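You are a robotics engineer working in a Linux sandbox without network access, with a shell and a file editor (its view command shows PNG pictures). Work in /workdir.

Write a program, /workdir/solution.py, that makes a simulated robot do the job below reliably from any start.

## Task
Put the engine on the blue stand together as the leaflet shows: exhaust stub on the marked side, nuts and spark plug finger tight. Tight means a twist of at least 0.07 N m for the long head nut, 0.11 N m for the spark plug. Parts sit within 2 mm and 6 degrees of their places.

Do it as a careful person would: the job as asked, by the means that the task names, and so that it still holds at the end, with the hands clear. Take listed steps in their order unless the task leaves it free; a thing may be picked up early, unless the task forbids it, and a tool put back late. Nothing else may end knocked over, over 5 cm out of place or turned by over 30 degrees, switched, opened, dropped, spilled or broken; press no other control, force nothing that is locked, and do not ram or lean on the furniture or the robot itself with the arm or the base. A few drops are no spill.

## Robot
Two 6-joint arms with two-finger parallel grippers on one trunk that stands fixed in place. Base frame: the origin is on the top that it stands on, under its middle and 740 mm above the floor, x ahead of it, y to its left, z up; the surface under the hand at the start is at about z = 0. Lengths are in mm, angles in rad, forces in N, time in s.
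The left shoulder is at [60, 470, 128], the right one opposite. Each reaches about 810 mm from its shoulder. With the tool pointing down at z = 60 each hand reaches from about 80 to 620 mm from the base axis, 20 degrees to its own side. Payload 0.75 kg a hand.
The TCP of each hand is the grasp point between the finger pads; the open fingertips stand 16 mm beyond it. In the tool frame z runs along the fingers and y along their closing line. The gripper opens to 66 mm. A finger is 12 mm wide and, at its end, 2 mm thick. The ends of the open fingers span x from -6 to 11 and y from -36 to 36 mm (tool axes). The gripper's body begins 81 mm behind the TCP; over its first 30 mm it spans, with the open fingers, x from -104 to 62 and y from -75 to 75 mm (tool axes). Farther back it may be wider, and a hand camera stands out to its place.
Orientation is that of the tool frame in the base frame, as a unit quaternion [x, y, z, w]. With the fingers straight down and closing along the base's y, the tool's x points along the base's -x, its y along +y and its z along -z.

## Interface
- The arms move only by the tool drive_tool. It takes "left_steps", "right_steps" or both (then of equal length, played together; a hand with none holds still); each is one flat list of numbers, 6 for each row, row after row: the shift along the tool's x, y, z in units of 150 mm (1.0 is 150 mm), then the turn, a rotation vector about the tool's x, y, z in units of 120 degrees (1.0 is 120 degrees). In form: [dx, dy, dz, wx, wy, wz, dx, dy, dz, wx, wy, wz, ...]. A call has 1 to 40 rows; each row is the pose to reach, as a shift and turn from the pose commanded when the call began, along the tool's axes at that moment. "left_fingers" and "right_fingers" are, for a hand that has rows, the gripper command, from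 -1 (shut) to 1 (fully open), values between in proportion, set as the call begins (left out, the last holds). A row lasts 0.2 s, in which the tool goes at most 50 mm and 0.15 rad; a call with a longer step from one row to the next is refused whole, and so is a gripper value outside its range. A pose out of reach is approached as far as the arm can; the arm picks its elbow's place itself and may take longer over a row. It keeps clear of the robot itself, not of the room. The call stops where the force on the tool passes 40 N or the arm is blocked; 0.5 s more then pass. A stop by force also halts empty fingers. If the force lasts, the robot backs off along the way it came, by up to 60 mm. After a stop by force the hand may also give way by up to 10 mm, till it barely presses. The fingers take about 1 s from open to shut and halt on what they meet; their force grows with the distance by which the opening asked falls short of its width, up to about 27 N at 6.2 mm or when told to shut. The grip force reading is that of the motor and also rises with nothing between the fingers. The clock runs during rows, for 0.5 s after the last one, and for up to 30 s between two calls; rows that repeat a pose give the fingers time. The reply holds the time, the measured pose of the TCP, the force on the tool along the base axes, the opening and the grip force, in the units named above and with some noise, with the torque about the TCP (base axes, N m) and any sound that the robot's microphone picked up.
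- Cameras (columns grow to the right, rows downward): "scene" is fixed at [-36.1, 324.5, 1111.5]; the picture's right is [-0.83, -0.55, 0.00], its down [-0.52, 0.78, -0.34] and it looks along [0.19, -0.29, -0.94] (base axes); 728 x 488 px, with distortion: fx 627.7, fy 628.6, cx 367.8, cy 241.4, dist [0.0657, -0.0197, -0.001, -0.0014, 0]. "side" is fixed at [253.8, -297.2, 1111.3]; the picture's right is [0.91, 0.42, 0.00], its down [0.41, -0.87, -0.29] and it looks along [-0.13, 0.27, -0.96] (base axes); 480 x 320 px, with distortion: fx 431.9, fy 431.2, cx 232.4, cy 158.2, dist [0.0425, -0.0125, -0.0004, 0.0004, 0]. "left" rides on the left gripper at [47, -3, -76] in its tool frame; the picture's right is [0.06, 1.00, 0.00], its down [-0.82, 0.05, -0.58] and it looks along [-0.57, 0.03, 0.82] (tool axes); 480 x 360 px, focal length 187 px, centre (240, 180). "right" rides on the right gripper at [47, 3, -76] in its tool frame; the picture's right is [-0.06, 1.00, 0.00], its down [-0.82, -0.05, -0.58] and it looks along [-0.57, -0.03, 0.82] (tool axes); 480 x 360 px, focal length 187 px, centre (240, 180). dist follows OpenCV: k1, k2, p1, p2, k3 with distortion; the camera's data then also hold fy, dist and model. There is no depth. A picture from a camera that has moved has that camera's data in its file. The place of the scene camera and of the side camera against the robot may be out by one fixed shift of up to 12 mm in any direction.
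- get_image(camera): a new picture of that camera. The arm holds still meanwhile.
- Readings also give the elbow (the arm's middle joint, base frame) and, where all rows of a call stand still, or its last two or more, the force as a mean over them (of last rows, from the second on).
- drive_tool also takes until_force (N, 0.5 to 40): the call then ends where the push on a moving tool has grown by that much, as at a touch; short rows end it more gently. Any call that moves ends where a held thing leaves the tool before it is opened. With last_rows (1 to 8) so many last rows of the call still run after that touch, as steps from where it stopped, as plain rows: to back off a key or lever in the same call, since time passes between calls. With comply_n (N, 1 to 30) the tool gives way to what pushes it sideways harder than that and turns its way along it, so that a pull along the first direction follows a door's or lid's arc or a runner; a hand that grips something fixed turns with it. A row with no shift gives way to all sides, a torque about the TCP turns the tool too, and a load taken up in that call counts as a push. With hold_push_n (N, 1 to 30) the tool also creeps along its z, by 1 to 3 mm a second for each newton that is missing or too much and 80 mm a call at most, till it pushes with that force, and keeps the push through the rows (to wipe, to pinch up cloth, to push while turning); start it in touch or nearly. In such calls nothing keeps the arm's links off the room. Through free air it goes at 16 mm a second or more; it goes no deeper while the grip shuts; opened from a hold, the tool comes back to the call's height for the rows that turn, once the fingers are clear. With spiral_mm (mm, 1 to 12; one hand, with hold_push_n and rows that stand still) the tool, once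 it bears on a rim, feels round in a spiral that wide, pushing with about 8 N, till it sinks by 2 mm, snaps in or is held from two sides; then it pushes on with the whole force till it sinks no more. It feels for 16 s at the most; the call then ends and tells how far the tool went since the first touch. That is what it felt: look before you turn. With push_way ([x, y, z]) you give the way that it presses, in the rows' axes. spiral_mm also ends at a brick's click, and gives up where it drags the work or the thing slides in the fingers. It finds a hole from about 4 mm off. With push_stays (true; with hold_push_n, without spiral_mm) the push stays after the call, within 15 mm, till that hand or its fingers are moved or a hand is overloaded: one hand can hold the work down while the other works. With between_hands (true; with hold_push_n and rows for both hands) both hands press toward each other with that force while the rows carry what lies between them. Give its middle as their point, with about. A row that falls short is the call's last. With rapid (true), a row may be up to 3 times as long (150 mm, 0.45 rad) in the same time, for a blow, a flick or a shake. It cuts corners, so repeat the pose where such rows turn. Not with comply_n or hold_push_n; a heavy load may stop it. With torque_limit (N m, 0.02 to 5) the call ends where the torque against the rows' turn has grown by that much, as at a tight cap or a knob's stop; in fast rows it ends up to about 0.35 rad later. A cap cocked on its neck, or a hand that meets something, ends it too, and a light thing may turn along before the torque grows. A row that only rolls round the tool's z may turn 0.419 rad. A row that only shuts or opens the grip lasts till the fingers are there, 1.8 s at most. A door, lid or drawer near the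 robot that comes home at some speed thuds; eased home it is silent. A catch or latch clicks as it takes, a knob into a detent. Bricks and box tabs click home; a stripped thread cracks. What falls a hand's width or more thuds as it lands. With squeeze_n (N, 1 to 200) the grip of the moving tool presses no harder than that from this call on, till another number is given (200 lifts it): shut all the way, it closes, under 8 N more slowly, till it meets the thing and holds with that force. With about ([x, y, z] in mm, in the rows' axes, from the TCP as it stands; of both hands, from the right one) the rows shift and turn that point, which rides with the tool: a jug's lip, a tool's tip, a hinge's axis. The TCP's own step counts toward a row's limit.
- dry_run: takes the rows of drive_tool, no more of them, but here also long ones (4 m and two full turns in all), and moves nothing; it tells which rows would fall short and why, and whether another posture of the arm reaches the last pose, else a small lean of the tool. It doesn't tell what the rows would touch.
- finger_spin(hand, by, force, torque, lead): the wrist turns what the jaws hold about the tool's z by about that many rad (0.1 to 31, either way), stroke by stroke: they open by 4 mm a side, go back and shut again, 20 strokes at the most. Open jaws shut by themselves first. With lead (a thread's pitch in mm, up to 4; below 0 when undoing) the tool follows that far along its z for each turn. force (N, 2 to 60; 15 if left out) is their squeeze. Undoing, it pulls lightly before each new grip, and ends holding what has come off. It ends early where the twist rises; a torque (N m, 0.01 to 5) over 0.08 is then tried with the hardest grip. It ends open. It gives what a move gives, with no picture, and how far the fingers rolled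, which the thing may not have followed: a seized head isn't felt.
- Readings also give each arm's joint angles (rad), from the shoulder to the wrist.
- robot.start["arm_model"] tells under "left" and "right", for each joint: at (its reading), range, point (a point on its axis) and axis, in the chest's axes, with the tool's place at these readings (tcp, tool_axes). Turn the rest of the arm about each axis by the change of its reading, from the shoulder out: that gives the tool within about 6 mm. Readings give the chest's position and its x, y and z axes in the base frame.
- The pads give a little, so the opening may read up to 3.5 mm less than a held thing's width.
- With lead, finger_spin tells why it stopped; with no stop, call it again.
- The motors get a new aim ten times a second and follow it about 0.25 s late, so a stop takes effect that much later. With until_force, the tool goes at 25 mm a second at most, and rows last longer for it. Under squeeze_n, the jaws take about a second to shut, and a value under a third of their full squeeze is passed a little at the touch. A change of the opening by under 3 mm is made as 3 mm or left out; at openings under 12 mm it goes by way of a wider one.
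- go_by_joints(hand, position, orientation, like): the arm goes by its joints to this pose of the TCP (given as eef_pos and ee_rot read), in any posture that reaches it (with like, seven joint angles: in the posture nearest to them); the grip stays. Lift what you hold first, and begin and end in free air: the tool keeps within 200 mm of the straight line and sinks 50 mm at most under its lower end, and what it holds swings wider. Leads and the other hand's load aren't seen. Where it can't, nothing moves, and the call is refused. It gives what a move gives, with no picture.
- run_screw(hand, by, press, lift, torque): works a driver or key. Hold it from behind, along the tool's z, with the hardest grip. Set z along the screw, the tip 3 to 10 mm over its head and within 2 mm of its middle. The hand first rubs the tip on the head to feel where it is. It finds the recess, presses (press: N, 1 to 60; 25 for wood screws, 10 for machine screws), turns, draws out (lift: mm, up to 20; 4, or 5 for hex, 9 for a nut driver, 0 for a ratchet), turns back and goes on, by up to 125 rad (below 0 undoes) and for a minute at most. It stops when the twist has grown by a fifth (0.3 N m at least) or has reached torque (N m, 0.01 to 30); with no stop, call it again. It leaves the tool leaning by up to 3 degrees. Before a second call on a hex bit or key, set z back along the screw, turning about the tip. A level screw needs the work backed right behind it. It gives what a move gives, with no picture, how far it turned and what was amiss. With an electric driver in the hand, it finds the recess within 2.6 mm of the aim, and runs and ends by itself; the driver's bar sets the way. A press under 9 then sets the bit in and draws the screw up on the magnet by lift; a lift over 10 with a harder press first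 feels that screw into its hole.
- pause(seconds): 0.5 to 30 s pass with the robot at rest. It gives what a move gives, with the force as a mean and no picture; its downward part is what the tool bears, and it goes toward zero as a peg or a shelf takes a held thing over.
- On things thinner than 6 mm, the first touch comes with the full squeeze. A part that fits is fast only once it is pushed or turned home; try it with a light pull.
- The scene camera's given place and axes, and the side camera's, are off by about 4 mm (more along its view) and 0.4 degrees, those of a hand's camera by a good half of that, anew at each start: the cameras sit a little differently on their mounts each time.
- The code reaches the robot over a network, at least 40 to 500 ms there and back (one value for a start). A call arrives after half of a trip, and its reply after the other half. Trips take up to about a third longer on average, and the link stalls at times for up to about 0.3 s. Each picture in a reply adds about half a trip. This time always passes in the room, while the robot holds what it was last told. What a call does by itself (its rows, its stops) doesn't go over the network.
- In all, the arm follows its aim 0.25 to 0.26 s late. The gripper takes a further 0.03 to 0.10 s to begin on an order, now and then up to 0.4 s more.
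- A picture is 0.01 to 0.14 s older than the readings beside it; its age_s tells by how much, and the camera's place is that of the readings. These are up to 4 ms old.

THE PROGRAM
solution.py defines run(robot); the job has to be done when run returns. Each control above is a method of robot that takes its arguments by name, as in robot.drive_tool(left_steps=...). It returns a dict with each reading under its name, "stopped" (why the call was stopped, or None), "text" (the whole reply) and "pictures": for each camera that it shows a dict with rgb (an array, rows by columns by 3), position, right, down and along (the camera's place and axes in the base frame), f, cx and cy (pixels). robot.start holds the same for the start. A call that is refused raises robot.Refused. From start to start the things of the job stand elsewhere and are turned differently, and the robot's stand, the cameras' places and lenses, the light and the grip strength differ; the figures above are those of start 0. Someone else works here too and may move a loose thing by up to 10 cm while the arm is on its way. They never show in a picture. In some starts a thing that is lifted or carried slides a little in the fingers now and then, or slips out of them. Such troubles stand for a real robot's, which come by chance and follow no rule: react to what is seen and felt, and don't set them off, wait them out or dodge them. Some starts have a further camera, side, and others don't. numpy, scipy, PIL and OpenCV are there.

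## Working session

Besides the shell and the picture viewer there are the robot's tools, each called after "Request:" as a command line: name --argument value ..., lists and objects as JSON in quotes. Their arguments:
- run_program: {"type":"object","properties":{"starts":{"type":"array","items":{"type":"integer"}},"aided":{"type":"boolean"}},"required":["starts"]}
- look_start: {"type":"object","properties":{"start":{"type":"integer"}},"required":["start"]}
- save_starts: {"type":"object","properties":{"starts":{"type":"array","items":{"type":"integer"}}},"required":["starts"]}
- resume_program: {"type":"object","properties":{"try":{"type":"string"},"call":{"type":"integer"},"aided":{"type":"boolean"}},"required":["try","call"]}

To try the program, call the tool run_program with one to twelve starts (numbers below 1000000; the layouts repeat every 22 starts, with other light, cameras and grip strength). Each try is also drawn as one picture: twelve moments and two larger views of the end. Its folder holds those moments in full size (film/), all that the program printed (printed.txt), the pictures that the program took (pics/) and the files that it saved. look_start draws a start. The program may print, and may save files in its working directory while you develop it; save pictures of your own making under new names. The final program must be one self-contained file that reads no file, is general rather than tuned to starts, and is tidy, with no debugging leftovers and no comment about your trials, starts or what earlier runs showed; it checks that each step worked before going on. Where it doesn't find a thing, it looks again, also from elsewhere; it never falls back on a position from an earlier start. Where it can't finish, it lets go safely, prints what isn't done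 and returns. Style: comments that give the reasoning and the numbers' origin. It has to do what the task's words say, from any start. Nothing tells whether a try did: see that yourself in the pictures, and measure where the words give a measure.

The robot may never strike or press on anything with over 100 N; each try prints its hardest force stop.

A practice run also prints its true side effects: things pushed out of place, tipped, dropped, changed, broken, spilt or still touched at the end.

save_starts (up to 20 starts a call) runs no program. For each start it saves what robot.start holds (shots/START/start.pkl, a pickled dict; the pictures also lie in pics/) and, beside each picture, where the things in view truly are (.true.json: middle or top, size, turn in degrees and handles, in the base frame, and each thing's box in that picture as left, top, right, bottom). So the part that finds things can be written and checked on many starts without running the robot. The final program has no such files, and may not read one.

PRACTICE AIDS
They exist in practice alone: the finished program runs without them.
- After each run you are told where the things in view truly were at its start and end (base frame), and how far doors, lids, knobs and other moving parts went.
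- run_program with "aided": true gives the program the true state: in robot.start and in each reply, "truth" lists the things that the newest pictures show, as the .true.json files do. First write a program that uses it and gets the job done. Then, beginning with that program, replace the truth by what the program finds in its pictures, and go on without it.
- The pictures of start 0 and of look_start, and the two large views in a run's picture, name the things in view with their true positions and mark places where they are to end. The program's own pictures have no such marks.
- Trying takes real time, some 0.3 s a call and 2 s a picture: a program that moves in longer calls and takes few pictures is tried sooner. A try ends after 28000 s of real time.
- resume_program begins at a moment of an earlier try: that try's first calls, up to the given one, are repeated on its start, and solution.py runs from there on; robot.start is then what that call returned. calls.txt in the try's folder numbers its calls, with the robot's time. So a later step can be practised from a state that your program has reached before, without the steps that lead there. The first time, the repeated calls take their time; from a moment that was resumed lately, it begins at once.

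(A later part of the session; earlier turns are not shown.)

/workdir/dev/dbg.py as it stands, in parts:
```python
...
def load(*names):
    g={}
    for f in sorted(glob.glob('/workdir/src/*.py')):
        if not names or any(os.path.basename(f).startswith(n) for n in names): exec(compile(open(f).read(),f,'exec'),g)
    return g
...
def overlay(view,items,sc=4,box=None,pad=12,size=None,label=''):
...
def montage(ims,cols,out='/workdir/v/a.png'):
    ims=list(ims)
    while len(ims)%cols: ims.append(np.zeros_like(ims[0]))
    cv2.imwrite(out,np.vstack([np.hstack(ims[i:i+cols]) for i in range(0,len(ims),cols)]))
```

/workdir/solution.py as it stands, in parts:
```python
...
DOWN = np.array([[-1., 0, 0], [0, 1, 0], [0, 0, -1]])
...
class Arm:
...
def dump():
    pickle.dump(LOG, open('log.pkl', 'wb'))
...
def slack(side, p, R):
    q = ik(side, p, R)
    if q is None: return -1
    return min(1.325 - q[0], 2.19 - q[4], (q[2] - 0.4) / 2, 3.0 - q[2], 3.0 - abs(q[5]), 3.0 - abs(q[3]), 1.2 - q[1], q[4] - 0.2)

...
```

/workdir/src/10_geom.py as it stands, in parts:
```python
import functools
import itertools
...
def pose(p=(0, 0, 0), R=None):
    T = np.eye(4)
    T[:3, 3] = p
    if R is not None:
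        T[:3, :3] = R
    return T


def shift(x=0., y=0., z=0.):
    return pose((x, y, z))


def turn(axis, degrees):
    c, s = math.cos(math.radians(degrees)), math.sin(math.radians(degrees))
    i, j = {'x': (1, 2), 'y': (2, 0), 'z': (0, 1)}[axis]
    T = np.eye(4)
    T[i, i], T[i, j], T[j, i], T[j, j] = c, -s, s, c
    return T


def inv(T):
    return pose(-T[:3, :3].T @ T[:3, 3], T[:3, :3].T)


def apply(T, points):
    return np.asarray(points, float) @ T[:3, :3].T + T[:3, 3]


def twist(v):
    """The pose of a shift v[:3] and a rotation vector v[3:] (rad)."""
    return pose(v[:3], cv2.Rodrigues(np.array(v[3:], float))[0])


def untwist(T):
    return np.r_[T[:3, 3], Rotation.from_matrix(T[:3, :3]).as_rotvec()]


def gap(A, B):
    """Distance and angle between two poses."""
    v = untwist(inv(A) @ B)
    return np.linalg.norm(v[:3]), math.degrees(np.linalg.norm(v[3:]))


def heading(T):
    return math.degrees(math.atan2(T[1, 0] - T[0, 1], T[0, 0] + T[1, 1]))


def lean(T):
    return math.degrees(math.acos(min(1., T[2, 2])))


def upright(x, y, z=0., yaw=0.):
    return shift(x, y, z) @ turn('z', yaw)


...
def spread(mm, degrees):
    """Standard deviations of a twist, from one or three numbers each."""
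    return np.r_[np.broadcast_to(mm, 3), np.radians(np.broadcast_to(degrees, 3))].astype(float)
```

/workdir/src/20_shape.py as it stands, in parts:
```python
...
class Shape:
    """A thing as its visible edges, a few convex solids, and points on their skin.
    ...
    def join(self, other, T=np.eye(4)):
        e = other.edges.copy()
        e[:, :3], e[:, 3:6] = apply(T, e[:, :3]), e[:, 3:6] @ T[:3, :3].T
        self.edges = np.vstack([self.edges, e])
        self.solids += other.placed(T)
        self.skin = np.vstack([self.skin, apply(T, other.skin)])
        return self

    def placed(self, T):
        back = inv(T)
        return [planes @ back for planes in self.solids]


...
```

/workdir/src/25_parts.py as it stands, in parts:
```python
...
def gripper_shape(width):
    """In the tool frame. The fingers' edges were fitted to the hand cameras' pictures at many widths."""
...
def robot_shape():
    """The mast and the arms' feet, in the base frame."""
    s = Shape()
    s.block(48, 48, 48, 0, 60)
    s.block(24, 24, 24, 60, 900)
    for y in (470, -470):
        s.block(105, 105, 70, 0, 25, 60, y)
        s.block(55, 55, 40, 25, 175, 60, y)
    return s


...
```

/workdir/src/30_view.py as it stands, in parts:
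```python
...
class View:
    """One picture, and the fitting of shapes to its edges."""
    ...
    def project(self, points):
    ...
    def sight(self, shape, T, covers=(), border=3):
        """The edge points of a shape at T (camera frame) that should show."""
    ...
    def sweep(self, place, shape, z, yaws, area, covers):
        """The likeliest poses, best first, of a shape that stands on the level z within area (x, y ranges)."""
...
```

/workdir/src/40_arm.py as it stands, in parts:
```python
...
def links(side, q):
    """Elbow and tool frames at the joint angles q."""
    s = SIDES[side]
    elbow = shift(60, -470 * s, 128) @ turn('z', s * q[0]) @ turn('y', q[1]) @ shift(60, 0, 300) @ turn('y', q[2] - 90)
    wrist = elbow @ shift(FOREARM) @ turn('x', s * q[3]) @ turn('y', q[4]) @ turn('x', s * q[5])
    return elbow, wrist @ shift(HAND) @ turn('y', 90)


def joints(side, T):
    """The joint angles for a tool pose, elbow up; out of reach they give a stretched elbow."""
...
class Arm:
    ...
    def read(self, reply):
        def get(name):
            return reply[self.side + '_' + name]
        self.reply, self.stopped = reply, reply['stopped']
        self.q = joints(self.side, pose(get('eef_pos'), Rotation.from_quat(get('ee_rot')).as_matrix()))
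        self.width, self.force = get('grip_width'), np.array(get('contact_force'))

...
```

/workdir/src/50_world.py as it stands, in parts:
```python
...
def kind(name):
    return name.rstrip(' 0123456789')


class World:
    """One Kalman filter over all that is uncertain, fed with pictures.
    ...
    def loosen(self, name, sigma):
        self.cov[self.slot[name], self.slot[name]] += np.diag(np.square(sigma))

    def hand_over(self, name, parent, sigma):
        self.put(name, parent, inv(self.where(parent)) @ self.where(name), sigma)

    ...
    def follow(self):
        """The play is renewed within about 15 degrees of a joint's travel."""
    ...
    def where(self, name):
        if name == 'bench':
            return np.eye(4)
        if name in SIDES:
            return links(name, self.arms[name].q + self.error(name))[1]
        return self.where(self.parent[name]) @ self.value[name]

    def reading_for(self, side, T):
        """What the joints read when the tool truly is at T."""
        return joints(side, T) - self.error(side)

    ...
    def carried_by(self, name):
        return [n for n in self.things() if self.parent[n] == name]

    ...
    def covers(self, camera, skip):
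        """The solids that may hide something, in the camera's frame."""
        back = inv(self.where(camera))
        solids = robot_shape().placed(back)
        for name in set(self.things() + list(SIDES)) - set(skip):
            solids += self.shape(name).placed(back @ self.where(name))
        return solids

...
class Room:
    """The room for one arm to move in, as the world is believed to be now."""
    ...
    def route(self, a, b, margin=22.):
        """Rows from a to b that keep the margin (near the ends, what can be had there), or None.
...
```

```bash
cd /workdir; cat > dev/lay.py <<'E'
import json,glob,pickle
for i in range(22):
    T={}
    for f in glob.glob(f'/workdir/shots/{i}/pics/*.true.json'):
        for t in json.load(open(f))['things']: T.setdefault(t['name'],{})[tuple(t['centre'])]=t
    s=pickle.load(open(f'/workdir/shots/{i}/start.pkl','rb'))
    def g(n): 
        return ' '.join('%4.0f,%4.0f/%4.0f'%(t['centre'][0],t['centre'][1],t['yaw']) for t in T.get(n,{}).values())
    print(i,'side' in s['pictures'],'|cyl',g('cylinder'),'|head',g('cylinder head'),'|bg',g('base gasket'),'|hg',g('head gasket'),'|plug',g('spark plug'),'|dow',g('dowel sleeve'),'|leaf',g('engine leaflet'), [round(x) for x in s['pictures']['scene']['position']])
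E
python3 dev/lay.py
```

```text
0 True |cyl  280, 133/ -79 |head  206, 376/ -98 |bg   99, 252/-100 |hg   80, 149/-100 |plug   89,-296/ -70 |dow   44,-169/ -70   61,-216/ -70 |leaf  512, 214/ -86 [-36, 324, 1112]
1 True |cyl  208, 195/ -75 |head  242, 375/ -90 |bg   76, 259/-107 |hg   45, 160/-107 |plug   40,-296/ -71 |dow   -5,-169/ -71   12,-216/ -71 |leaf  462, 282/-105 [-580, -317, 880]
2 True |cyl  194, 194/ -65 |head  226, 323/-124 |bg   44, 230/ -85 |hg   52, 127/ -85 |plug   54,-243/-114 |dow  108,-119/-114   88,-165/-114 |leaf  439, 254/ -91 [-109, 375, 1064]
3 True |cyl  189, 221/ -91 |head  180, 323/-109 |bg   53, 213/ -93 |hg   47, 109/ -93 |plug  135,-336/ -53 |dow   55,-228/ -53   84,-268/ -53 |leaf  424, 320/ -73 [-140, 118, 1185]
4 True |cyl  201, 227/ -68 |head  240, 383/-115 |bg   69, 314/ -96 |hg   59, 211/ -96 |plug   47,-307/ -68 |dow  |leaf  467, 301/-103 [176, 168, 1214]
5 True |cyl  216, 233/ -62 |head  258, 378/ -94 |bg   85, 282/-103 |hg   62, 181/-103 |plug  110,-232/ -98 |dow  128, -98/ -98  121,-148/ -98 |leaf  470, 279/ -84 [-85, 64, 1087]
6 True |cyl  221, 212/ -60 |head  250, 377/-110 |bg   47, 291/ -97 |hg   35, 188/ -97 |plug  159,-240/-119 |dow  224,-121/-119  200,-165/-119 |leaf  [-67, 45, 1098]
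7 True |cyl  229, 220/ -58 |head  244, 354/ -82 |bg   85, 249/ -89 |hg   86, 145/ -89 |plug   84,-299/ -84 |dow   71,-165/ -84   76,-215/ -84 |leaf  437, 243/ -86 [-176, 281, 1082]
8 True |cyl  241, 224/ -93 |head  196, 375/-122 |bg   30, 290/ -86 |hg   38, 186/ -86 |plug  174,-322/-126 |dow  |leaf  457, 274/ -92 [132, 95, 1165]
9 True |cyl  270, 212/ -68 |head  217, 349/ -67 |bg   91, 254/-105 |hg   64, 154/-105 |plug   53,-276/-105 |dow   87,-145/-105   75,-193/-105 |leaf  451, 291/ -89 [-88, 325, 1111]
10 True |cyl  246, 240/ -56 |head  209, 365/ -87 |bg   26, 317/ -95 |hg   17, 213/ -95 |plug  182,-251/-129 |dow  267,-147/-129  236,-185/-129 |leaf  466, 364/ -79 [-103, 176, 1115]
11 True |cyl  276, 260/ -88 |head  221, 404/ -88 |bg   99, 290/-112 |hg   61, 194/-112 |plug   97,-230/-107 |dow  123,-149/-107 |leaf  478, 299/ -94 [242, -83, 1133]
12 True |cyl  256, 237/ -85 |head  246, 357/ -68 |bg   15, 292/ -92 |hg   12, 188/ -92 |plug  140,-248/ -74 |dow  103,-118/ -74  116,-166/ -74 |leaf  [-154, 155, 1059]
13 True |cyl  200, 222/ -76 |head  214, 356/ -83 |bg   38, 212/ -92 |hg   34, 108/ -92 |plug  119,-245/ -84 |dow  |leaf  420, 327/ -78 [-20, 52, 1123]
14 True |cyl  204, 133/-114 |head  188, 256/ -89 |bg   67, 250/-110 |hg   31, 152/-110 |plug   61,-248/-124 |dow  136,-136/-124  108,-178/-124 |leaf  [-129, 190, 1116]
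15 True |cyl  195, 232/ -67 |head  269, 340/ -94 |bg   38, 302/-104 |hg   12, 201/-104 |plug  163,-297/ -83 |dow  |leaf  471, 314/ -84 [-226, 53, 1488]
16 True |cyl  188, 129/ -57 |head  247, 282/ -99 |bg   48, 248/ -85 |hg   57, 144/ -85 |plug  200,-345/ -77 |dow  169,-213/ -77  181,-262/ -77 |leaf  [-103, 36, 1121]
17 True |cyl  202, 238/-102 |head  185, 339/ -89 |bg   41, 304/ -83 |hg   53, 200/ -83 |plug   26,-263/-125 |dow  104,-152/-125   75,-193/-125 |leaf  427, 209/ -79 [-142, 322, 1100]
18 True |cyl  204, 148/ -88 |head  274, 255/ -70 |bg   74, 254/-101 |hg   55, 151/-101 |plug  229,-453/ -81 |dow  207,-320/ -81  215,-370/ -81 |leaf  [-93, 189, 1157]
19 True |cyl  165, 184/ -82 |head  201, 296/ -95 |bg   17, 272/ -98 |hg    2, 169/ -98 |plug  -39,-240/-123 |dow  |leaf  399, 309/ -82 [-160, -295, 1133]
20 True |cyl  190, 260/ -92 |head  217, 395/-104 |bg   67, 271/-105 |hg   40, 171/-105 |plug  182,-294/ -55 |dow  |leaf  420, 313/ -95 [0, 16, 1204]
21 True |cyl  256, 152/ -56 |head  245, 317/-107 |bg   18, 238/ -70 |hg   53, 141/ -70 |plug  213,-321/ -89 |dow  211,-186/ -89  212,-236/ -89 |leaf  [-292, -47, 1395]
```

```bash
cd /workdir; python3 - <<'E'
import cv2,numpy as np,glob
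fs=sorted(glob.glob('runs/007_start22/pics/*.png'))
print(len(fs))
sel=['010_right','015_right','022_right','030_right','043_right','060_left','067_left','076_left','083_left','094_left','102_left','116_left']
ims=[cv2.imread(f'runs/007_start22/pics/{s}.png') for s in sel]
cv2.imwrite('v/a.png',np.vstack([np.hstack(ims[i:i+4]) for i in range(0,12,4)]))
E
```

```text
43
```

View /workdir/v/a.png

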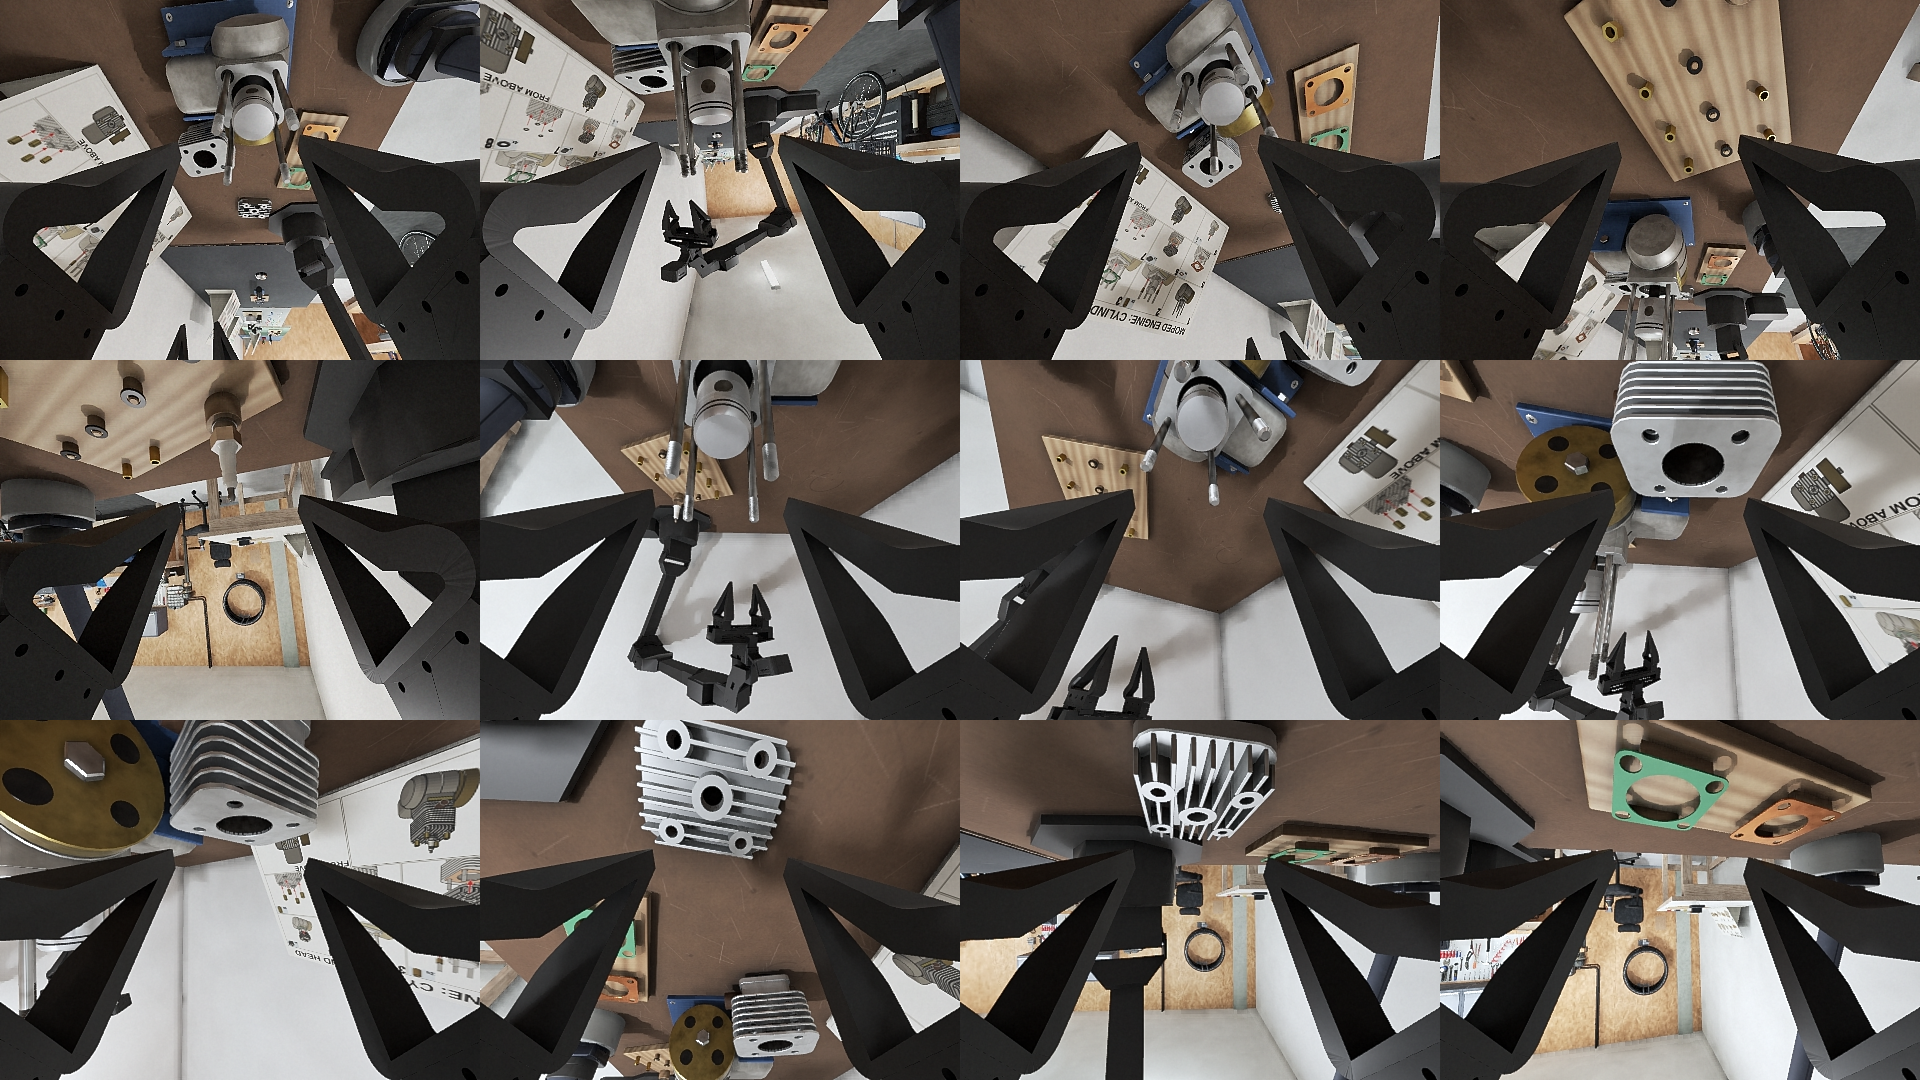

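```bash
cd /workdir; sed -i 's/s.block(24, 24, 24, 60, 900)/s.block(24, 24, 24, 60, 560)/' src/25_parts.py; cd dev; cat > l2.py <<'E'
from dbg import *
globals().update(load('1','2','3'))
E={14:(200,-30),16:(200,-80),18:(200,-80),19:(151,-30)}
ims=[]
for i in range(24):
    s=pickle.load(open(f'/workdir/shots/{i}/start.pkl','rb')); v=View(s['pictures']['scene'])
    p=apply(inv(v.place),[(*E.get(i,(200,20)),100)]); uv=v.project(p)[0]; h=115*v.focal[0]/p[0,2]
    ims.append(overlay(v,[],box=(uv[0]-h,uv[1]-h,uv[0]+h,uv[1]+h),size=300,label=i)[:300,:300])
montage(ims,6)
E
python3 l2.py
```

```text
(no output)
```

View /workdir/v/a.png

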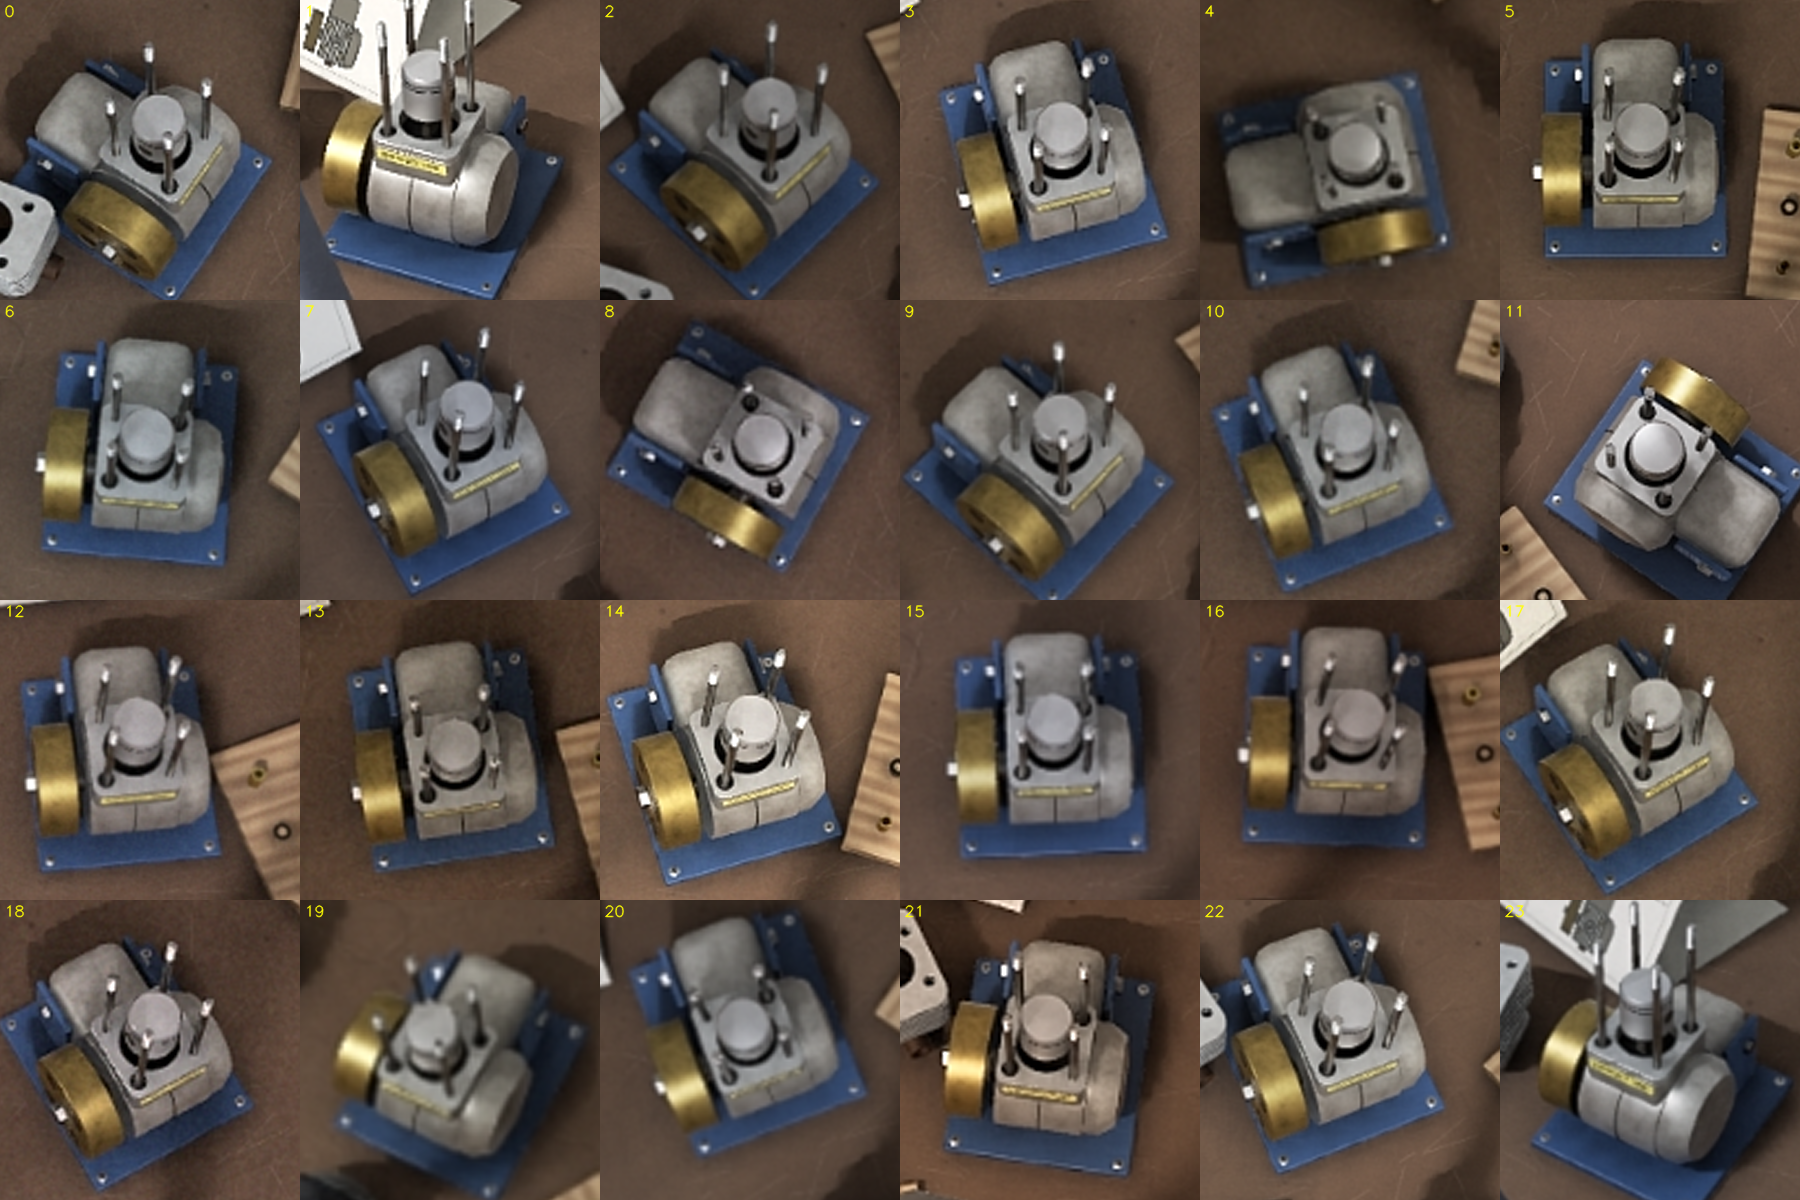

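```bash
cd /workdir; cat > src/60_hand.py <<'E'


# ------------------------------------------------------------------ a hand and its camera

class Trouble(Exception):
    """Something went wrong that a new attempt may mend."""


class Hand:
    """Moves one arm by true poses, as the world's filter knows them."""

    def __init__(self, world, side):
        self.world, self.side, self.arm = world, side, world.arms[side]
        self.camera, self.home = side + ' camera', self.arm.q
        self.view = View(self.arm.robot.start['pictures'][side])
        world.see(self.view, self.camera, side)

    def tool(self):
        return self.world.where(self.side)

    def reading(self, T):
        return self.world.reading_for(self.side, T)

    def room(self, width=None, **options):
        return Room(self.world, self.side, self.arm.width if width is None else width, **options)

    def snap(self):
        self.world.follow()
        self.view = View(self.arm.robot.get_image(camera=self.side)['pictures'][self.side])
        self.world.see(self.view, self.camera, self.side, least=.6)

    def see(self, name, others=(), **options):
        return self.world.see(self.view, self.camera, name, others, **options)

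    def look(self, *names):
        """Take a picture and find these things in it, in turn; gives their shares."""
        self.snap()
        return [self.see(name) for name in names]

    def travel(self, q, **options):
        rows = self.room(**options).route(self.arm.q, q)
        if rows is None:
            raise Trouble(f'no free way for the {self.side} arm')
        if not self.arm.drive(rows):
            raise Trouble(f'the {self.side} arm was stopped: {self.arm.stopped}')

    def go(self, T, **options):
        self.travel(self.reading(T), **options)

    def slide(self, T, pace=10., start=None, **options):
        """Along a straight line, pace mm a row."""
        start = self.tool() if start is None else start
        step = untwist(inv(start) @ T)
        n = math.ceil(max(np.divide(gap(start, T), (pace, 4.))) + 1e-6)
        rows = np.array([self.reading(start @ twist(step * k / n)) for k in range(1, n + 1)])
        return self.arm.drive(np.clip(rows, LOWEST - .5, HIGHEST + .5), **options)

    def lift(self, mm, **options):
        return self.slide(shift(0, 0, mm) @ self.tool(), **options)

    def miss(self, T, point):
        """How far a point that rides with the tool is from where it would be at T."""
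        return apply(self.tool(), point) - apply(T, point)

    def settle(self, T, point, within=.35):
        """The joints stick and slip, so it takes a few tries to come within tenths of a millimetre."""
        for _ in range(6):
            miss = self.miss(T, point)
            if math.hypot(*miss[:2]) < within and abs(miss[2]) < 2.5 * within and gap(self.tool(), T)[1] < .5:
                return
            self.slide(T)

    def shows(self, T, name, place, covers):
        """How much of a thing at place the camera would see from the tool pose T (0 to 1)."""
        seen = inv(T @ self.world.value[self.camera]) @ place
        shape = SHAPES[kind(name)]
        return self.view.sight(shape, seen, covers)[4].sum() / shape.edges[:, 8].sum()

    def viewpoints(self, point, far, tilts=(-45, -30, -15, 0, 15)):
        """Joint readings, nearest first, that put a point into the picture's free upper half, far mm off."""
        room, found = self.room(), []
        ahead = apply(self.world.value[self.camera], np.array([0, -.45, .89]) * far)
        for yaw, tilt in itertools.product(range(0, 360, 20), tilts):
            q = self.reading(upright(*point, yaw) @ turn('y', tilt) @ DOWN @ shift(*-ahead))
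            if slack(q) > 2 and room.at(q) > .2 * far:
                found.append(q)
        return sorted(found, key=lambda q: abs(q - self.arm.q).max())
E
cat > src/70_grips.py <<'E'


# ------------------------------------------------------------------ grips

@dataclasses.dataclass
class Grip:
    """How a part is pinched. The tool may tilt about the closing line without spoiling the pinch."""
    spot: tuple                    # the middle of the pinch, in the part's frame turned by one of the yaws
    width: float
    yaws: range                    # of the closing line, from the part's y
    period: int                    # the part fits its place again after this turn
    spare: float = 10.             # the fingers open this much wider
    squeeze: float = 200.
    pad: tuple = (4.5, 0, 13.5)    # the point of the pads that meets the spot: 2.5 mm in from the tips
    tilts: range = range(-45, 41, 5)
    best_tilt: float = 0.

    def at(self, yaw, tilt):
        """The tool's pose in the part's frame."""
        return turn('z', yaw) @ shift(*self.spot) @ turn('y', tilt) @ DOWN @ shift(*np.negative(self.pad))


GRIPS = {
    'dowel': Grip((0, 0, 10), 9.4, range(0, 360, 15), 15, spare=10),
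    'base gasket': Grip((0, 28.05, .5), 7.9, range(90, 360, 180), 90, spare=10),
    'cylinder': Grip((0, 33, 70), 26, range(0, 360, 180), 360, spare=12),
    'head gasket': Grip((0, 26.25, .5), 11.5, range(90, 360, 180), 90, spare=10),
    'head': Grip((0, 0, 18.5), 51.8, range(90, 360, 180), 180, spare=2),
    'washer': Grip((0, 0, 1), 14.1, range(0, 360, 15), 15, spare=10),
    'nut': Grip((0, 0, 10), 11, range(30, 360, 60), 15, spare=10, pad=(1.5, 0, 11)),
    'plug': Grip((0, 0, 26), 20.8, range(30, 360, 60), 15, spare=10, pad=(0, 0, 11)),
}
GRIPS['base gasket'].spot = (0, 28.05, .5)


@dataclasses.dataclass
class Plan:
    hand: Hand
    hold: np.ndarray    # the tool in the part's frame
    seat: np.ndarray    # the part in the crankcase's frame
    drop: float         # how far over its seat the part has to be let go
    merit: float


def plan_for(hand, name, seat, entry):
    """The best way for one hand to bring a part to a seat whose entry lies that much higher, or None."""
    world, grip = hand.world, GRIPS[kind(name)]
    part, engine = world.where(name), world.where('crankcase')
    room = hand.room(grip.width + grip.spare, skip=[name])
    fingers = gripper_shape(grip.width).placed(inv(world.value[hand.camera]))
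    known = {}

    def ease(T, heights):
        """At most 1: the least of the joints' slack and the clearance along a rise, each by its due."""
        qs = [hand.reading(shift(0, 0, h) @ T) for h in heights]
        worst = min(1., min(map(slack, qs)) / 3)
        return worst if worst < 0 else min(worst, min(map(room.at, qs)) / 3 - .3)

    def placing(T):
        key = T.round(1).tobytes()
        if key not in known:
            merit, drop = ease(T, (entry + 18, entry, entry - 4)), entry - 4
            while merit > 0 and drop > 0 and ease(T, [max(0, drop - 3)]) > .4:
                drop = max(0, drop - 3)
            if merit > 0:
                merit += hand.shows(shift(0, 0, entry) @ T, 'crankcase', engine, fingers) - drop / 50
            known[key] = merit if merit > 0 else -9, drop
        return known[key]

    plans = []
    for yaw, tilt in itertools.product(grip.yaws, grip.tilts):
        hold = grip.at(yaw, tilt)
        taking = ease(part @ hold, (0, 15, 45))
        for spin in range(0, 360, grip.period) if taking > 0 else ():
            merit, drop = placing(engine @ seat @ turn('z', spin) @ hold)
            plans.append(Plan(hand, hold, seat @ turn('z', spin), drop, merit + taking - abs(tilt - grip.best_tilt) / 60))
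    return max((p for p in plans if p.merit > -5), key=lambda p: p.merit, default=None)
E
sed -i 's/^import functools/import dataclasses\nimport functools/' src/10_geom.py
cat > src/80_job.py <<'E'


# ------------------------------------------------------------------ the job

BENCH = ((-50, 550), (-550, 550))
# For each thing that stands on the bench: the level of its origin, its turns, and the share of
# its edges over which a find is sure (wrong places reach about 0.55).
STANDING = {'crankcase': (DECK, (-45, 45)), 'board': (0, (-180, 180)), 'rest': (0, (-180, 0)),
            'cylinder': (0, (-180, 0)), 'head': (0, (-180, 0)), 'leaflet': (0, (-135, -45))}
LOADS = {'board': ON_BOARD, 'rest': ON_REST}


class Job:
    def __init__(self, robot):
        self.robot = robot
        self.world = World({side: Arm(robot, side) for side in SIDES})
        self.hands = {side: Hand(self.world, side) for side in SIDES}

    def survey(self):
        world = self.world
        views = {name + ' camera': View(picture) for name, picture in self.robot.start['pictures'].items() if name not in SIDES}
        for camera, view in views.items():
            world.put(camera, 'bench', view.place, spread(8, .4))
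        for name, (z, yaws) in STANDING.items():
            shape = Shape().join(SHAPES[name])
            for part, T in LOADS.get(name, ()):
                shape.join(SHAPES[part], T)
            finds = []
            for camera, view in views.items():
                finds += view.sweep(world.where(camera), shape, z, yaws, BENCH, world.covers(camera, [name]))[:1]
                if finds and finds[-1][0] > .62:
                    break
            share, T = max(finds, key=lambda f: f[0])
            print(name, round(share, 2), T[:3, 3].round(), round(heading(T)))
            world.put(name, 'bench', upright(*T[:2, 3], z, heading(T)), spread((12, 12, .5), (.2, .2, 3)))
            for k, (part, T) in enumerate(LOADS.get(name, ())):
                world.put(f'{part} {k}', name, T, spread((.5, .5, .2), (.3, .3, 2)))
            for camera, view in views.items():
                world.see(view, camera, name, world.carried_by(name))

    def calibrate(self, hand):
        """Look at the crankcase from several sides, each time from nearer."""
        used = [hand.home]
        for far in (260, 190, 150):
            spots = hand.viewpoints(apply(self.world.where('crankcase'), (0, 0, 50)), far)
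            q = max(spots, key=lambda q: min(50, min(abs(q - u)[3:].max() for u in used)) - .1 * abs(q - hand.arm.q).max())
            used.append(q)
            hand.travel(q)
            hand.look('crankcase')

    def take(self, plan, name):
        world, hand, grip = self.world, plan.hand, GRIPS[kind(name)]
        base = world.parent[name]
        hand.arm.fingers(grip.width + grip.spare)
        for height in (45, 18, 0):
            T = shift(0, 0, height) @ world.where(name) @ plan.hold
            if height == 45:
                hand.go(T)
            else:
                hand.settle(shift(0, 0, last) @ world.where(name) @ plan.hold, grip.pad, 1 if height else .4)
                hand.slide(T)
            last = height
            hand.snap()
            if base != 'bench':
                hand.see(base, world.carried_by(base))
            hand.see(name)
        hand.settle(world.where(name) @ plan.hold, grip.pad, .6)
        hand.look(name)
        hand.arm.fingers(0, grip.squeeze)
        world.follow()
        world.hand_over(name, hand.side, spread(.6, 2))
        hand.look(name)
        hand.lift(40)
        world.loosen(name, spread(.4, 2))
        hand.look(name)


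def run(robot):
    job = Job(robot)
    job.survey()
E
cat > dev/hooks.py <<'E'


# ---- development hooks
import pickle, os, time, traceback
np.set_printoptions(suppress=True, linewidth=220, precision=2)


class Tap:
    def __init__(s, robot, calls=0):
        s._r, s.start, s.Refused, s.calls, s.t, s.log = robot, robot.start, robot.Refused, calls, 0, []

    def __getattr__(s, name):
        f = getattr(s._r, name)
        def g(**kw):
            r = f(**kw)
            s.calls += 1
            s.t = r.get('time_s', s.t)
            s.log.append((s.calls, name, kw, {k: v for k, v in r.items() if k != 'pictures'}))
            if name not in ('drive_tool', 'get_image') or r.get('stopped') or 'sound' in r['text'] or 'reach' in r['text'] or 'hear' in r['text']:
                print('   #%d %s:' % (s.calls, name), {k: v for k, v in kw.items() if 'steps' not in k}, r.get('stopped'), '|', ' '.join(l for l in r['text'].split('\n') if not l.startswith(('left_', 'right_', 'chest')))[:700])
            return r
        return g


def state(job_or_world):
    w = getattr(job_or_world, 'world', job_or_world)
    return dict(parent=dict(w.parent), value={k: v.copy() for k, v in w.value.items()}, slot=dict(w.slot), cov=w.cov.copy(), last_q=dict(w.last_q),
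                arms={s: {k: (v.copy() if hasattr(v, 'copy') else v) for k, v in vars(a).items() if k not in ('robot', 'reply')} for s, a in w.arms.items()})


def restore(w, st):
    for k in ('parent', 'value', 'slot', 'cov', 'last_q'):
        setattr(w, k, st[k])
    for s, a in w.arms.items():
        vars(a).update(st['arms'][s])


TAP = [None]
LOOKS = []
_see = World.see
def see(self, view, camera, name, others=(), **kw):
    before = inv(self.where(camera)) @ self.where(name)
    if not hasattr(view, 'rec'):
        st = state(self); st['cov'] = st['cov'].astype(np.float32)
        view.rec = dict(call=TAP[0].calls, camera=camera, before=st, png=cv2.imencode('.png', view.rgb)[1], focal=view.focal, centre=view.centre, dist=view.dist, seen=[])
        LOOKS.append(view.rec)
    share = _see(self, view, camera, name, others, **kw)
    after = inv(self.where(camera)) @ self.where(name)
    view.rec['seen'].append((name, list(others), share))
    view.rec['after'] = {k: v.copy() for k, v in self.value.items()}, dict(self.parent)
    if name not in SIDES or share < .6:
        d = untwist(inv(before) @ after) / spread(1, 1)
        print('   #%d see %s %s%s %.2f moved %s' % (TAP[0].calls, camera[0], name, '+' * bool(others), share, d))
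    return share
World.see = see

_drive = Arm.drive
def drive(self, rows, *a, **kw):
    q0 = self.q
    r = _drive(self, rows, *a, **kw)
    A, B, C = (links(self.side, q)[1] for q in (q0, rows[-1], self.q))
    print('   #%d t%.0f %s n%d by %s miss %s dq %s F %s' % (TAP[0].calls, TAP[0].t, self.side[0], len(rows), B[:3, 3] - A[:3, 3], C[:3, 3] - B[:3, 3], self.q - rows[-1], self.force))
    return r
Arm.drive = drive

_fingers = Arm.fingers
def fingers(self, width, *a, **kw):
    A = links(self.side, self.q)[1]
    r = _fingers(self, width, *a, **kw)
    print('   #%d t%.0f %s fingers %.1f -> %.1f force %.1f moved %s' % (TAP[0].calls, TAP[0].t, self.side[0], width, self.width, self.reply[self.side + '_grasp_force'], links(self.side, self.q)[1][:3, 3] - A[:3, 3]))
    return r
Arm.fingers = fingers


def mark(job, label, **extra):
    print('== mark', label, 'call', TAP[0].calls, 't', TAP[0].t, flush=True)
    own = {k: v for k, v in vars(job).items() if k not in ('robot', 'world', 'hands')}
    pickle.dump(dict(state=state(job), calls=TAP[0].calls, own=own, homes={s: h.home for s, h in job.hands.items()}, extra=extra,
                     pictures={s: TAP[0].start['pictures'][s] for s in SIDES}), open('mark_%04d.pkl' % TAP[0].calls, 'wb'))


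def resumed(robot, blob):
    import base64, zlib
    m = pickle.loads(zlib.decompress(base64.b64decode(blob)))
    TAP[0].calls = m['calls']
    true_start = robot.start
    robot.start = dict(m['base'], pictures=m['pictures'])
    job = Job(robot)
    restore(job.world, m['state'])
    vars(job).update(m['own'])
    for s, h in job.hands.items():
        h.home = m['homes'][s]
    return job, m['extra']


def wrapped(main):
    def run(robot):
        TAP[0] = Tap(robot)
        t0 = time.time()
        try:
            main(TAP[0])
        except Exception:
            print(traceback.format_exc())
        print('calls', TAP[0].calls, 'robot s', TAP[0].t, 'real s %.0f' % (time.time() - t0), 'cpu %.0f' % time.process_time())
        pickle.dump(LOOKS, open('looks.pkl', 'wb'))
        pickle.dump(TAP[0].log, open('calls.pkl', 'wb'))
    return run
E
cat > dev/build.py <<'E'
"""build.py [final | exp.py [mark.pkl]]"""
import sys,glob,pickle,zlib,base64
src=''.join(open(f).read() for f in sorted(glob.glob('/workdir/src/*.py')))
if sys.argv[1]!='final':
    src+=open('/workdir/dev/hooks.py').read()
    if len(sys.argv)>2:
        m=pickle.load(open(sys.argv[2],'rb')); b=pickle.load(open('/workdir/shots/0/start.pkl','rb')); b.pop('pictures'); m['base']=b
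        src+='\nBLOB=%r\n'%base64.b64encode(zlib.compress(pickle.dumps(m))).decode()
        print('resume at call',m['calls'])
    src+='\n'+open(sys.argv[1]).read()
open('/workdir/solution.py','w').write(src)
compile(src,'solution.py','exec')
E
cat > dev/x1.py <<'E'
def main(robot):
    print(os.getcwd(), os.path.exists('/workdir/src'), os.cpu_count())
    job = Job(robot)
    job.survey()
    mark(job, 'surveyed')
    for side in ('left', 'right'):
        hand = job.hands[side]
        job.calibrate(hand)
        print(side, job.world.value[side + ' offset'], job.world.where('crankcase')[:3, 3])
        if side == 'left': hand.travel(hand.home)
    mark(job, 'calibrated')
    t = time.time()
    plan = plan_for(hand, 'dowel 0', upright(24, -24, -7), STUD_TOP + 7)
    print(plan.drop, plan.merit, lean(plan.hold @ DOWN), time.time() - t)
    job.take(plan, 'dowel 0')
    mark(job, 'taken', hold=plan.hold, seat=plan.seat, drop=plan.drop)
run = wrapped(main)
E
python3 dev/build.py dev/x1.py
cat > dev/off.py <<'E'
# a perfect arm without pictures, to shake out slips in the code
from dbg import *
import time
g={}; exec(open('/workdir/solution.py').read(),g); globals().update({k:v for k,v in g.items() if not k.startswith('__')})
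class Fake:
    class Refused(Exception): pass
    def __init__(s,i):
        s.start=pickle.load(open(f'/workdir/shots/{i}/start.pkl','rb')); s.r={k:v for k,v in s.start.items() if k!='pictures'}
        s.cmd={h:links(h,joints(h,pose(s.r[h+'_eef_pos'],Rotation.from_quat(s.r[h+'_ee_rot']).as_matrix()))-np.array([0,.7,.5,0,0,0]))[1] for h in SIDES}
    def get_image(s,camera):
        p=dict(s.start['pictures'][camera]); p['rgb']=p['rgb']*0+100
        return dict(pictures={camera:p},text='',stopped=None)
    def drive_tool(s,**kw):
        for h in SIDES:
            if h+'_steps' in kw:
                rows=np.reshape(kw[h+'_steps'],(-1,6))*spread(150,120); last=np.eye(4)
                for r in rows:
                    d,a=gap(last,twist(r)); assert d<50 and a<8.5,(d,a); last=twist(r)
                s.cmd[h]=s.cmd[h]@last; T=links(h,joints(h,s.cmd[h])+np.array([0,.7,.5,0,0,0]))[1]
                s.r[h+'_eef_pos']=T[:3,3]; s.r[h+'_ee_rot']=Rotation.from_matrix(T[:3,:3]).as_quat()
            if h+'_fingers' in kw: s.r[h+'_grip_width']=33*(kw[h+'_fingers']+1)
        return dict(s.r,text='')
if __name__=='__main__':
    os.makedirs('/tmp/off',exist_ok=True); os.chdir('/tmp/off'); run(Fake(int(sys.argv[1])))
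E
cd dev; python3 off.py 0 | cut -c1-200 | tail -70
```

```text
/tmp/off True 2
crankcase 0.67 [192.  18. 121.] 0
   #0 see s crankcase 0.67 moved [-0.59  0.86  4.78 -0.05  0.04  0.01]
   #0 see s crankcase 0.70 moved [ 1.28 -2.12  0.77 -0.12  0.09  0.07]
board 0.65 [ 114. -222.   -3.] -70
   #0 see s board+ 0.65 moved [ 0.12  0.   -2.82 -0.01  0.22  0.01]
   #0 see s board+ 0.66 moved [-0.8   0.23 -3.09  0.01 -0.    0.03]
rest 0.87 [ 82. 198.  -0.] -100
   #0 see s rest+ 0.87 moved [-0.   -0.02 -0.07 -0.07  0.02 -0.01]
   #0 see s rest+ 0.79 moved [-0.31  0.17  0.56  0.02  0.   -0.05]
cylinder 0.86 [278. 132.  -0.] -79
   #0 see s cylinder 0.86 moved [-0.04 -0.01 -0.11 -0.   -0.06 -0.01]
   #0 see s cylinder 0.87 moved [-0.1  -0.12  0.    0.01 -0.01  0.04]
head 0.83 [199. 374.  -0.] -98
   #0 see s head 0.83 moved [ 0.02 -0.05 -0.07  0.    0.   -0.  ]
   #0 see s head 0.72 moved [ 0.06 -0.13 -0.27 -0.03 -0.01 -0.  ]
leaflet 0.71 [508. 212.   0.] -86
   #0 see s leaflet 0.71 moved [ 0.01  0.04  0.02 -0.02  0.05 -0.01]
   #0 see s leaflet 0.59 moved [-0.16 -1.06 -0.46 -0.09  0.08 -0.  ]
== mark surveyed call 0 t 0
   #2 t0 l n19 by [ -85.23 -334.64  -19.87] miss [ 0. -0. -0.] dq [ 0.  0. -0. -0. -0.  0.] F [-1.1 -0.3 -0.2]
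   #3 see l left 0.00 moved [0. 0. 0. 0. 0. 0.]
   #3 see l crankcase 0.00 moved [0. 0. 0. 0. 0. 0.]
   #4 t0 l n17 by [  -1.48 -122.99  -24.25] miss [-0.  0.  0.] dq [-0.  0. -0.  0.  0.  0.] F [-1.1 -0.3 -0.2]
   #5 see l left 0.00 moved [0. 0. 0. 0. 0. 0.]
   #5 see l crankcase 0.00 moved [0. 0. 0. 0. 0. 0.]
Traceback (most recent call last):
  File "<string>", line 1242, in run
  File "<string>", line 1257, in main
  File "<string>", line 1107, in calibrate
ValueError: max() iterable argument is empty

calls 5 robot s 0.0 real s 39 cpu 39
```

```bash
cd /workdir; sed -i 's/for far in (260, 190, 150):/for far in (260, 200, 170):/' src/80_job.py; sed -i 's/room.at(q) > .2 \* far/room.at(q) > (far - 100) \/ 3/' src/60_hand.py; python3 dev/build.py dev/x1.py; cd dev; python3 off.py 0 | cut -c1-200 | tail -n +20 | grep -v ' see '
```

```text
== mark surveyed call 0 t 0
   #2 t0 l n19 by [ -85.23 -334.64  -19.87] miss [ 0. -0. -0.] dq [ 0.  0. -0. -0. -0.  0.] F [-1.1 -0.3 -0.2]
   #4 t0 l n12 by [  -9.65 -114.35  -13.42] miss [-0.  0.  0.] dq [-0.  0. -0.  0.  0. -0.] F [-1.1 -0.3 -0.2]
   #7 t0 l n35 by [ 22.53  28.25 -39.82] miss [-0. -0.  0.] dq [ 0. -0.  0.  0.  0. -0.] F [-1.1 -0.3 -0.2]
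left [0. 0. 0. 0. 0. 0.] [192.84  17.29 119.05]
   #9 t0 l n14 by [ 72.34 420.75  73.1 ] miss [-0. -0. -0.] dq [ 0. -0.  0.  0.  0.  0.] F [-1.1 -0.3 -0.2]
   #10 t0 r n16 by [-116.73  337.02  -18.34] miss [ 0.  0. -0.] dq [ 0. -0.  0.  0. -0. -0.] F [-0.5  0.5  0.2]
   #12 t0 r n12 by [ 54.82  91.21 -20.48] miss [ 0. -0.  0.] dq [ 0.  0. -0.  0.  0.  0.] F [-0.5  0.5  0.2]
   #15 t0 r n32 by [ -0.51  -3.44 -31.93] miss [-0.  0.  0.] dq [ 0.  0. -0. -0.  0.  0.] F [-0.5  0.5  0.2]
right [0. 0. 0. 0. 0. 0.] [192.84  17.29 119.05]
== mark calibrated call 16 t 0.0
3.799999999999997 1.8816146341831232 35.00000000000002 0.8351123332977295
   #17 t0 r fingers 19.4 -> 19.4 force 0.1 moved [0. 0. 0.]
   #19 t0 r n37 by [-187.04 -160.83 -171.12] miss [ 0. -0. -0.] dq [-0. -0.  0.  0. -0. -0.] F [-0.5  0.5  0.2]
   #21 t0 r n3 by [ -0.   0. -27.] miss [ 0. -0.  0.] dq [-0. -0.  0. -0. -0.  0.] F [-0.5  0.5  0.2]
   #23 t0 r n2 by [ -0.   0. -18.] miss [ 0. -0.  0.] dq [ 0. -0.  0. -0. -0.  0.] F [-0.5  0.5  0.2]
   #26 t0 r fingers 0.0 -> 0.0 force 0.1 moved [0. 0. 0.]
   #28 t0 r n5 by [-0.  0. 40.] miss [ 0. -0.  0.] dq [ 0. -0.  0. -0.  0.  0.] F [-0.5  0.5  0.2]
== mark taken call 29 t 0.0
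calls 29 robot s 0.0 real s 53 cpu 53
```

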